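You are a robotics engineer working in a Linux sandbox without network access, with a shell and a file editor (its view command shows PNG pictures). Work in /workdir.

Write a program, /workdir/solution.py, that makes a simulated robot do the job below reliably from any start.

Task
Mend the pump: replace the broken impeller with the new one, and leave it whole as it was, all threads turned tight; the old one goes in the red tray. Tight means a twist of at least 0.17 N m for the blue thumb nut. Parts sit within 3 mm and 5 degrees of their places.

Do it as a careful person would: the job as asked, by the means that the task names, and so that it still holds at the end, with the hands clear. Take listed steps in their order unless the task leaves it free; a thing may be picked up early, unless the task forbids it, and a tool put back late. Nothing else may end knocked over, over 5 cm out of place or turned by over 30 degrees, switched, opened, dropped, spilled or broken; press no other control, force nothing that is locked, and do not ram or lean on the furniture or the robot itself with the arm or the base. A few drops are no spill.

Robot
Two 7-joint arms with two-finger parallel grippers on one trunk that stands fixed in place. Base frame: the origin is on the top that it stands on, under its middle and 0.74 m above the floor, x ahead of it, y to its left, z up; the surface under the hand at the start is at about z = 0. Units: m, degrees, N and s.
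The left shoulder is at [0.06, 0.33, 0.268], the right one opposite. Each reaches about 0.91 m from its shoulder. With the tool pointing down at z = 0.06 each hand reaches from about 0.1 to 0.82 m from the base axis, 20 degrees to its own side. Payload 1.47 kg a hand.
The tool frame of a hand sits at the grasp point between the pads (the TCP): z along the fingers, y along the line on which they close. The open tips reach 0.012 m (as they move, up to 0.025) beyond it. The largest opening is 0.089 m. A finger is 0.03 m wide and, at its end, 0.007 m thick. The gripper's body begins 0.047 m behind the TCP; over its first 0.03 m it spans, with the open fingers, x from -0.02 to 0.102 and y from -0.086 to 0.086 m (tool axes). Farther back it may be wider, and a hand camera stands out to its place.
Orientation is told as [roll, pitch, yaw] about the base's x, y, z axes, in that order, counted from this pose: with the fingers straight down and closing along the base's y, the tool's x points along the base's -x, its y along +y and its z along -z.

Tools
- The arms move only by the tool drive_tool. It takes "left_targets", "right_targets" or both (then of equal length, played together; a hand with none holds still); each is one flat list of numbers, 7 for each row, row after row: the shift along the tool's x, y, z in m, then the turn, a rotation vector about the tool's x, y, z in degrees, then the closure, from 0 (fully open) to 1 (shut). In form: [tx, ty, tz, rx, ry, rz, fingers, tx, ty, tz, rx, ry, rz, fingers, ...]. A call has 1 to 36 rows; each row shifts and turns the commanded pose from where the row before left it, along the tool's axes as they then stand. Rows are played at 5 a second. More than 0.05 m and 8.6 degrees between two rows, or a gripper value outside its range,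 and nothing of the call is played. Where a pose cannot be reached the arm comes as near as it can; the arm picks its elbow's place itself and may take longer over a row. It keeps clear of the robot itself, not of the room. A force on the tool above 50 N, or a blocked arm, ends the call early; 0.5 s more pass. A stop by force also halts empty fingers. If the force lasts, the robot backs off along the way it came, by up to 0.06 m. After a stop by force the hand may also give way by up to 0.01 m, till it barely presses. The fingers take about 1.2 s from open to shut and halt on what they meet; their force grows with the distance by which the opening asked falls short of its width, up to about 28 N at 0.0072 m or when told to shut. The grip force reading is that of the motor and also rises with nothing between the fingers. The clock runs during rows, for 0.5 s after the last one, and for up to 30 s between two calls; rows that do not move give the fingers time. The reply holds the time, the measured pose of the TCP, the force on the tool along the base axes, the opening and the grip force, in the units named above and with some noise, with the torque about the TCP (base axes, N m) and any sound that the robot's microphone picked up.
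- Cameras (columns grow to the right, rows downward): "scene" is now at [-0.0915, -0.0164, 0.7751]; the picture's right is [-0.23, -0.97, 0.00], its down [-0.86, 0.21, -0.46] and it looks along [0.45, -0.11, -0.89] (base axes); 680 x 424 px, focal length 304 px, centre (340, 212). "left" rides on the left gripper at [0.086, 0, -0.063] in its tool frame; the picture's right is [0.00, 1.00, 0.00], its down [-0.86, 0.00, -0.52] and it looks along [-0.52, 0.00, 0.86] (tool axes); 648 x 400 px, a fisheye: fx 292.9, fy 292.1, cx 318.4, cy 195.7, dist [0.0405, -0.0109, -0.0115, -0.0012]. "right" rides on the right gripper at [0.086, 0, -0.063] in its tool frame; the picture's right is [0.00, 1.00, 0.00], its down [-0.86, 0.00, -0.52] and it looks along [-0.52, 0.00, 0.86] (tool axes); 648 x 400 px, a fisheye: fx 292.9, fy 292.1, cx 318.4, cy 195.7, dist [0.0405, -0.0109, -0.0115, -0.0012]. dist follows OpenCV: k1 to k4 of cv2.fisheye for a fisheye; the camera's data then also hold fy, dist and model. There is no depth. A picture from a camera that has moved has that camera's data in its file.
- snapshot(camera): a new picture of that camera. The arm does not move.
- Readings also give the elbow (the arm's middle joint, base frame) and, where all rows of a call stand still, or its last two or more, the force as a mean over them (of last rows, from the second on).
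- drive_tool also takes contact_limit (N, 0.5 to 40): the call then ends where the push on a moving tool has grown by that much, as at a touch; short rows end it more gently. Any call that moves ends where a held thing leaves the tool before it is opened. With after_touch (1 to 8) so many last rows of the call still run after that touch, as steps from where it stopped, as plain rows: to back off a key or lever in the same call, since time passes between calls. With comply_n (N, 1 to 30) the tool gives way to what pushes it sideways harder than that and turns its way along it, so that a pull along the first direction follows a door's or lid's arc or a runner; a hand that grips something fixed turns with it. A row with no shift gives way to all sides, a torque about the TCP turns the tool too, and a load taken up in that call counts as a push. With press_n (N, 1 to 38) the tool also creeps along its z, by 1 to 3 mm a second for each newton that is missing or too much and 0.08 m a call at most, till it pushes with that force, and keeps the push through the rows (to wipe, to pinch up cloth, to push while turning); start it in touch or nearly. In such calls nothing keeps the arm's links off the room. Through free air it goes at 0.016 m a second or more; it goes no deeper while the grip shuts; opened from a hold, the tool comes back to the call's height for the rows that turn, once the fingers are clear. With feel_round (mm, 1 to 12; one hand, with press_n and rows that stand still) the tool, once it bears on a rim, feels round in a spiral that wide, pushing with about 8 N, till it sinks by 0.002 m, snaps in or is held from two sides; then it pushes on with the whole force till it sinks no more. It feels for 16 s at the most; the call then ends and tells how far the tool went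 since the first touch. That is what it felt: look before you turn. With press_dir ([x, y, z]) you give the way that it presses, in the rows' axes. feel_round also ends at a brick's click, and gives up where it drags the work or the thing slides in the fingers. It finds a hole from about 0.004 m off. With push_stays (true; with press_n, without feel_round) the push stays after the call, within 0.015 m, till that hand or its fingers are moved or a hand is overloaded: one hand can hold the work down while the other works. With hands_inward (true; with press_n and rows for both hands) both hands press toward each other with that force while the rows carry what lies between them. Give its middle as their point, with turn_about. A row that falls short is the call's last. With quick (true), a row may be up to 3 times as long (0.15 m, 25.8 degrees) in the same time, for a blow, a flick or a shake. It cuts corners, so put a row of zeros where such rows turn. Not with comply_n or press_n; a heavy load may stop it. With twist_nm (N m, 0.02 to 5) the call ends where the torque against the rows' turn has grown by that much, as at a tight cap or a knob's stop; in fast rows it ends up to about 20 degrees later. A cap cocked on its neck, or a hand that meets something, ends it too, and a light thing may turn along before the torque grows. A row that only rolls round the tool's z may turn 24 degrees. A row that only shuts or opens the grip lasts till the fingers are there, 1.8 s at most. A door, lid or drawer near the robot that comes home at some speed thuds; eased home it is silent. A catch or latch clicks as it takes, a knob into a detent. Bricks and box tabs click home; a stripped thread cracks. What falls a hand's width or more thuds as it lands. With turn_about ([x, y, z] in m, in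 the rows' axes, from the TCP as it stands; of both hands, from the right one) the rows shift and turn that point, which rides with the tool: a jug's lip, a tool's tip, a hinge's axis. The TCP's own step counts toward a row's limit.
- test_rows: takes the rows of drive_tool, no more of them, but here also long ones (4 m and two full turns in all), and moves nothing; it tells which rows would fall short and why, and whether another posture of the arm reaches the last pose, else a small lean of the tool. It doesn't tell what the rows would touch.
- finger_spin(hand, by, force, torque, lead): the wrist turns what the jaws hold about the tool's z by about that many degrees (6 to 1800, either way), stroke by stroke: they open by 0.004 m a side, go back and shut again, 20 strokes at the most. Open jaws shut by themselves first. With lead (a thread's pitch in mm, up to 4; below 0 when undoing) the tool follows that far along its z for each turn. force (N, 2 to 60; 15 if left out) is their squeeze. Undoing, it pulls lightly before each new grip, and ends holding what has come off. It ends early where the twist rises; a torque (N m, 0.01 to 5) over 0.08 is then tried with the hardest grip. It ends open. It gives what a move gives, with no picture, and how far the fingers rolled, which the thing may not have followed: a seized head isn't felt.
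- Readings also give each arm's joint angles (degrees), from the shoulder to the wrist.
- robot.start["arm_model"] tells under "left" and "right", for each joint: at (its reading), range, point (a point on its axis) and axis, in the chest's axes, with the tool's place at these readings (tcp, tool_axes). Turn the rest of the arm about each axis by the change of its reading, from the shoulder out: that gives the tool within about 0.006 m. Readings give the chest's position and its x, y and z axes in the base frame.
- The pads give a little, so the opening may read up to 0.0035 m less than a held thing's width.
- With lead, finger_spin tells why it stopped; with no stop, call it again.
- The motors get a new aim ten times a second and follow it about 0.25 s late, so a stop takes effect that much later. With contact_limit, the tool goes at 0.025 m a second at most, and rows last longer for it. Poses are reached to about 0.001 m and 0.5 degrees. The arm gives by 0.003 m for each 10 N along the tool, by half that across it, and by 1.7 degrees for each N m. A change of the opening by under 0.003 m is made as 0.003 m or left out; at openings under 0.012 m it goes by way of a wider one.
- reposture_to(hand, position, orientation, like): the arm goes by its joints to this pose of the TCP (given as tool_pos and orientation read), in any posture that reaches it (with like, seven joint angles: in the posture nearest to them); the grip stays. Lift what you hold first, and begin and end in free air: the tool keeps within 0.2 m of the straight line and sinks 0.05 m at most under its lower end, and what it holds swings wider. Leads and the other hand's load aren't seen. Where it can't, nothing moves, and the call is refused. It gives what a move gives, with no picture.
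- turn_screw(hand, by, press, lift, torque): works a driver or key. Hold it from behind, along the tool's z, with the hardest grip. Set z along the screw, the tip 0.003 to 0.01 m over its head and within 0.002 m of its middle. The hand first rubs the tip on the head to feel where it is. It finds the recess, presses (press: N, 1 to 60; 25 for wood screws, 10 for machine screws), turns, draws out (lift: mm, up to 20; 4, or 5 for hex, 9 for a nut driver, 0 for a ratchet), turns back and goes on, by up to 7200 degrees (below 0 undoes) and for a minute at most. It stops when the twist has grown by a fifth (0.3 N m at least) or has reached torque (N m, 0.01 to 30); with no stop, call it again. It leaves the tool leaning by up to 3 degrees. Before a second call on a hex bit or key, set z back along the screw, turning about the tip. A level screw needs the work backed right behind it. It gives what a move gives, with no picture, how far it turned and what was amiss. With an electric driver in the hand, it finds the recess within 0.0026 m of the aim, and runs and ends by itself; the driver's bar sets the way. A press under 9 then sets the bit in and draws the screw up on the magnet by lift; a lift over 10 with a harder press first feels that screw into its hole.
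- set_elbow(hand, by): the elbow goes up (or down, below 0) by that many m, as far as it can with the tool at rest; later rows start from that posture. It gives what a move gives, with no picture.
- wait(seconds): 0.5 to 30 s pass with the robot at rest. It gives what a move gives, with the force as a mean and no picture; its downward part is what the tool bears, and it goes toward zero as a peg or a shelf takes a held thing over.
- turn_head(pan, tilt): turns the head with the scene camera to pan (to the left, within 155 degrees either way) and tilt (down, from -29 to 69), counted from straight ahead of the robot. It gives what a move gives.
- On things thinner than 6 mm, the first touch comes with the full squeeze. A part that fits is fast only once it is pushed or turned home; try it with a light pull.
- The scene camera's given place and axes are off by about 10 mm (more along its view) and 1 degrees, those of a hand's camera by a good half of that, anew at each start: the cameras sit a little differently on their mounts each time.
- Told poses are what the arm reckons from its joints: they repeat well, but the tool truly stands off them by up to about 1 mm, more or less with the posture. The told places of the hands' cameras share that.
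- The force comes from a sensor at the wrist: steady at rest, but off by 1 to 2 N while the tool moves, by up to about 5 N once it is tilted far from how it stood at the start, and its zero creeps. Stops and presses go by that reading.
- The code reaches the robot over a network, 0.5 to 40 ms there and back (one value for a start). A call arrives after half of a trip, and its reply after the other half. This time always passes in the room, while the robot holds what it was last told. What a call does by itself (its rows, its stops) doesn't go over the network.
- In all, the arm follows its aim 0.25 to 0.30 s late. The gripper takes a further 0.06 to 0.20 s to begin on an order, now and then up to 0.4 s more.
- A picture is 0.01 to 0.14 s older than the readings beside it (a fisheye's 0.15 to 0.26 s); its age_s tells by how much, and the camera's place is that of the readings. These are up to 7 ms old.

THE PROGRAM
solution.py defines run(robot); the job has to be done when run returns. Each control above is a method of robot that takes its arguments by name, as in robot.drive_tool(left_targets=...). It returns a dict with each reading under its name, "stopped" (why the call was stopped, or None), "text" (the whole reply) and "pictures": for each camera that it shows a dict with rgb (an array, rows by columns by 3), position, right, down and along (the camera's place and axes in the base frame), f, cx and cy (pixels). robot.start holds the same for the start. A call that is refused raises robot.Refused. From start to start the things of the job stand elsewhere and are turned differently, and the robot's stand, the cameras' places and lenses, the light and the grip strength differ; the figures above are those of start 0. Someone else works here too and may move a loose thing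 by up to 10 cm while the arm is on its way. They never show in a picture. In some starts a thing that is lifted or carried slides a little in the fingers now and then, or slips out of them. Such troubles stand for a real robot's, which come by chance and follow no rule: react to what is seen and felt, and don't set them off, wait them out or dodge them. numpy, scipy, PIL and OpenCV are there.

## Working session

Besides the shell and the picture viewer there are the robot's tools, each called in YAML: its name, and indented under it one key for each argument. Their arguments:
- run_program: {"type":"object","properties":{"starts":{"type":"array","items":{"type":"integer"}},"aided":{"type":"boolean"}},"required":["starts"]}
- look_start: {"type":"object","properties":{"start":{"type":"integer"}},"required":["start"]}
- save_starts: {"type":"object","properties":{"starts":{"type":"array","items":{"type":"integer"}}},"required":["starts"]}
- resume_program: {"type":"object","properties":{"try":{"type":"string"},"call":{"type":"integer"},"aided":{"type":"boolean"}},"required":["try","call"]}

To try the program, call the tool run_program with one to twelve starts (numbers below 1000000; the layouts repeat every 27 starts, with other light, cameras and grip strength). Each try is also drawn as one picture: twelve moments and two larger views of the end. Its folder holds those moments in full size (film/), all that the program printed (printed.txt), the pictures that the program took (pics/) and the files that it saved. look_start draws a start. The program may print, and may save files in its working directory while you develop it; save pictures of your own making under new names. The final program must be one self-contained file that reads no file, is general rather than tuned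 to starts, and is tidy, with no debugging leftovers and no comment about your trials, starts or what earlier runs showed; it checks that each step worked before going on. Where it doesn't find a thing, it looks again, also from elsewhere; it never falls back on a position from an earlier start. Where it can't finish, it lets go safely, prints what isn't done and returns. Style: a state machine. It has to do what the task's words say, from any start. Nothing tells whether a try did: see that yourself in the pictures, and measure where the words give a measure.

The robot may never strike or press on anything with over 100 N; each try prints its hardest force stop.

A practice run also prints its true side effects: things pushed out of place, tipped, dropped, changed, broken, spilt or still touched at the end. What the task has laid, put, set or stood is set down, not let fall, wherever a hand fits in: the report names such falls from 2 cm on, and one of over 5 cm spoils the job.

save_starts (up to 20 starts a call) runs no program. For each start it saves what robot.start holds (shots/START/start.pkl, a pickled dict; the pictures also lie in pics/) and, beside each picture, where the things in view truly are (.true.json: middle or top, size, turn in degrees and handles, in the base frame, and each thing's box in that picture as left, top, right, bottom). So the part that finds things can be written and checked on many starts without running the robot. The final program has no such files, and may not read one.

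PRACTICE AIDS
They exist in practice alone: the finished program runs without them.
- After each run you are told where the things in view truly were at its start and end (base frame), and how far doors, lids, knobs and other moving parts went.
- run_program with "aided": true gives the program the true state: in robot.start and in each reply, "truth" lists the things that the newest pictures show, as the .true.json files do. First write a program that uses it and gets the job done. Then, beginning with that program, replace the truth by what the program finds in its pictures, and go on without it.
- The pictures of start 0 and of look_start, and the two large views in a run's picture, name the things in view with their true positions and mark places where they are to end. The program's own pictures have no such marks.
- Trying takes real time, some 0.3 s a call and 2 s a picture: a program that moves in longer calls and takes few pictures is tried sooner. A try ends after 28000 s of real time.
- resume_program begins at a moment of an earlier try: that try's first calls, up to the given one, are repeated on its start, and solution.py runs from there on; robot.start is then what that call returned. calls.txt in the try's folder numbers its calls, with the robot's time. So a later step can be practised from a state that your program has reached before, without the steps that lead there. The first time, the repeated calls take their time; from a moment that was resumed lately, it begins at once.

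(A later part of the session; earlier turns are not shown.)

resume_program:
  try: "047_start246"
  call: 740
  aided: true

```text
start 246: the program ran to its end; ended at 1523 s after 99 calls; force stops 0; side effects: none; picture: runs/049_start246/film.png
truly, at the start (base frame, m): new impeller middle [0.261, -0.184, 0.012], turned -11.0 degrees; pump housing middle [0.147, -0.062, 0.103], turned -45.0 degrees; blue thumb nut middle [0.186, -0.101, 0.113], turned -45.0 degrees; blue thumb nut middle [0.158, -0.011, 0.113], turned -45.0 degrees; blue thumb nut middle [0.096, -0.073, 0.113], turned -45.0 degrees; broken impeller middle [0.148, -0.064, 0.086], turned -45.0 degrees; red tray inside top [0.36, -0.446, 0.004], turned -58.0 degrees; pump leaflet middle [0.487, -0.081, 0.133], turned -56.0 degrees; red tray middle [0.36, -0.446, 0.013], turned -58.0 degrees
truly, at the end (base frame, m): new impeller middle [0.149, -0.063, 0.086], turned 45.0 degrees; pump housing middle [0.146, -0.061, 0.103], turned -45.0 degrees; blue thumb nut middle [0.186, -0.101, 0.113], turned 37.0 degrees; blue thumb nut middle [0.158, -0.011, 0.113], turned -166.0 degrees; blue thumb nut middle [0.096, -0.073, 0.113], turned 49.0 degrees; broken impeller middle [0.361, -0.446, 0.016], turned -137.0 degrees; red tray inside top [0.36, -0.446, 0.004], turned -58.0 degrees; pump leaflet middle [0.487, -0.081, 0.133], turned -56.0 degrees
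twist/turned: 0.19/0 0.31/-1 0.33/-2
twist/turned: 0.11/0 0.16/0 0.22/0 0.30/0 0.32/0
twist/turned: 0.20/0 0.19/0 0.13/0 0.11/0 0.26/0 0.29/0 0.35/-1
```

```bash
cd /workdir; cp tmp/solution_045.py solution.py; for r in 045_start212 046_start224 047_start247; do cmp solution.py runs/$r/solution.py && echo "same as $r"; done; python3 -c "import solution; print(solution.run)"; grep -n "open(\|pickle\|truth\|print(" solution.py; tail -4 solution.py
echo; cat runs/04[567]_*/printed.txt | grep -c "The pump is mended"; grep -c "left the tool" runs/04[567]_*/printed.txt | grep -v ":0"; grep -l "not where it was seen" runs/04[567]_*/printed.txt | wc -l
```

```text
same as 045_start212
same as 046_start224
same as 047_start247
<function run at 0x7f8d79145580>
1627:                print(f"While {state.value}: {trouble}")
1789:        print("Not done: " + "; ".join(undone) + "." if undone else "The pump is mended.")


def run(robot):
    Job(robot).run()

35
runs/045_start213/printed.txt:1
runs/046_start232/printed.txt:1
runs/047_start240/printed.txt:1
runs/047_start242/printed.txt:3
runs/047_start246/printed.txt:2
8
```

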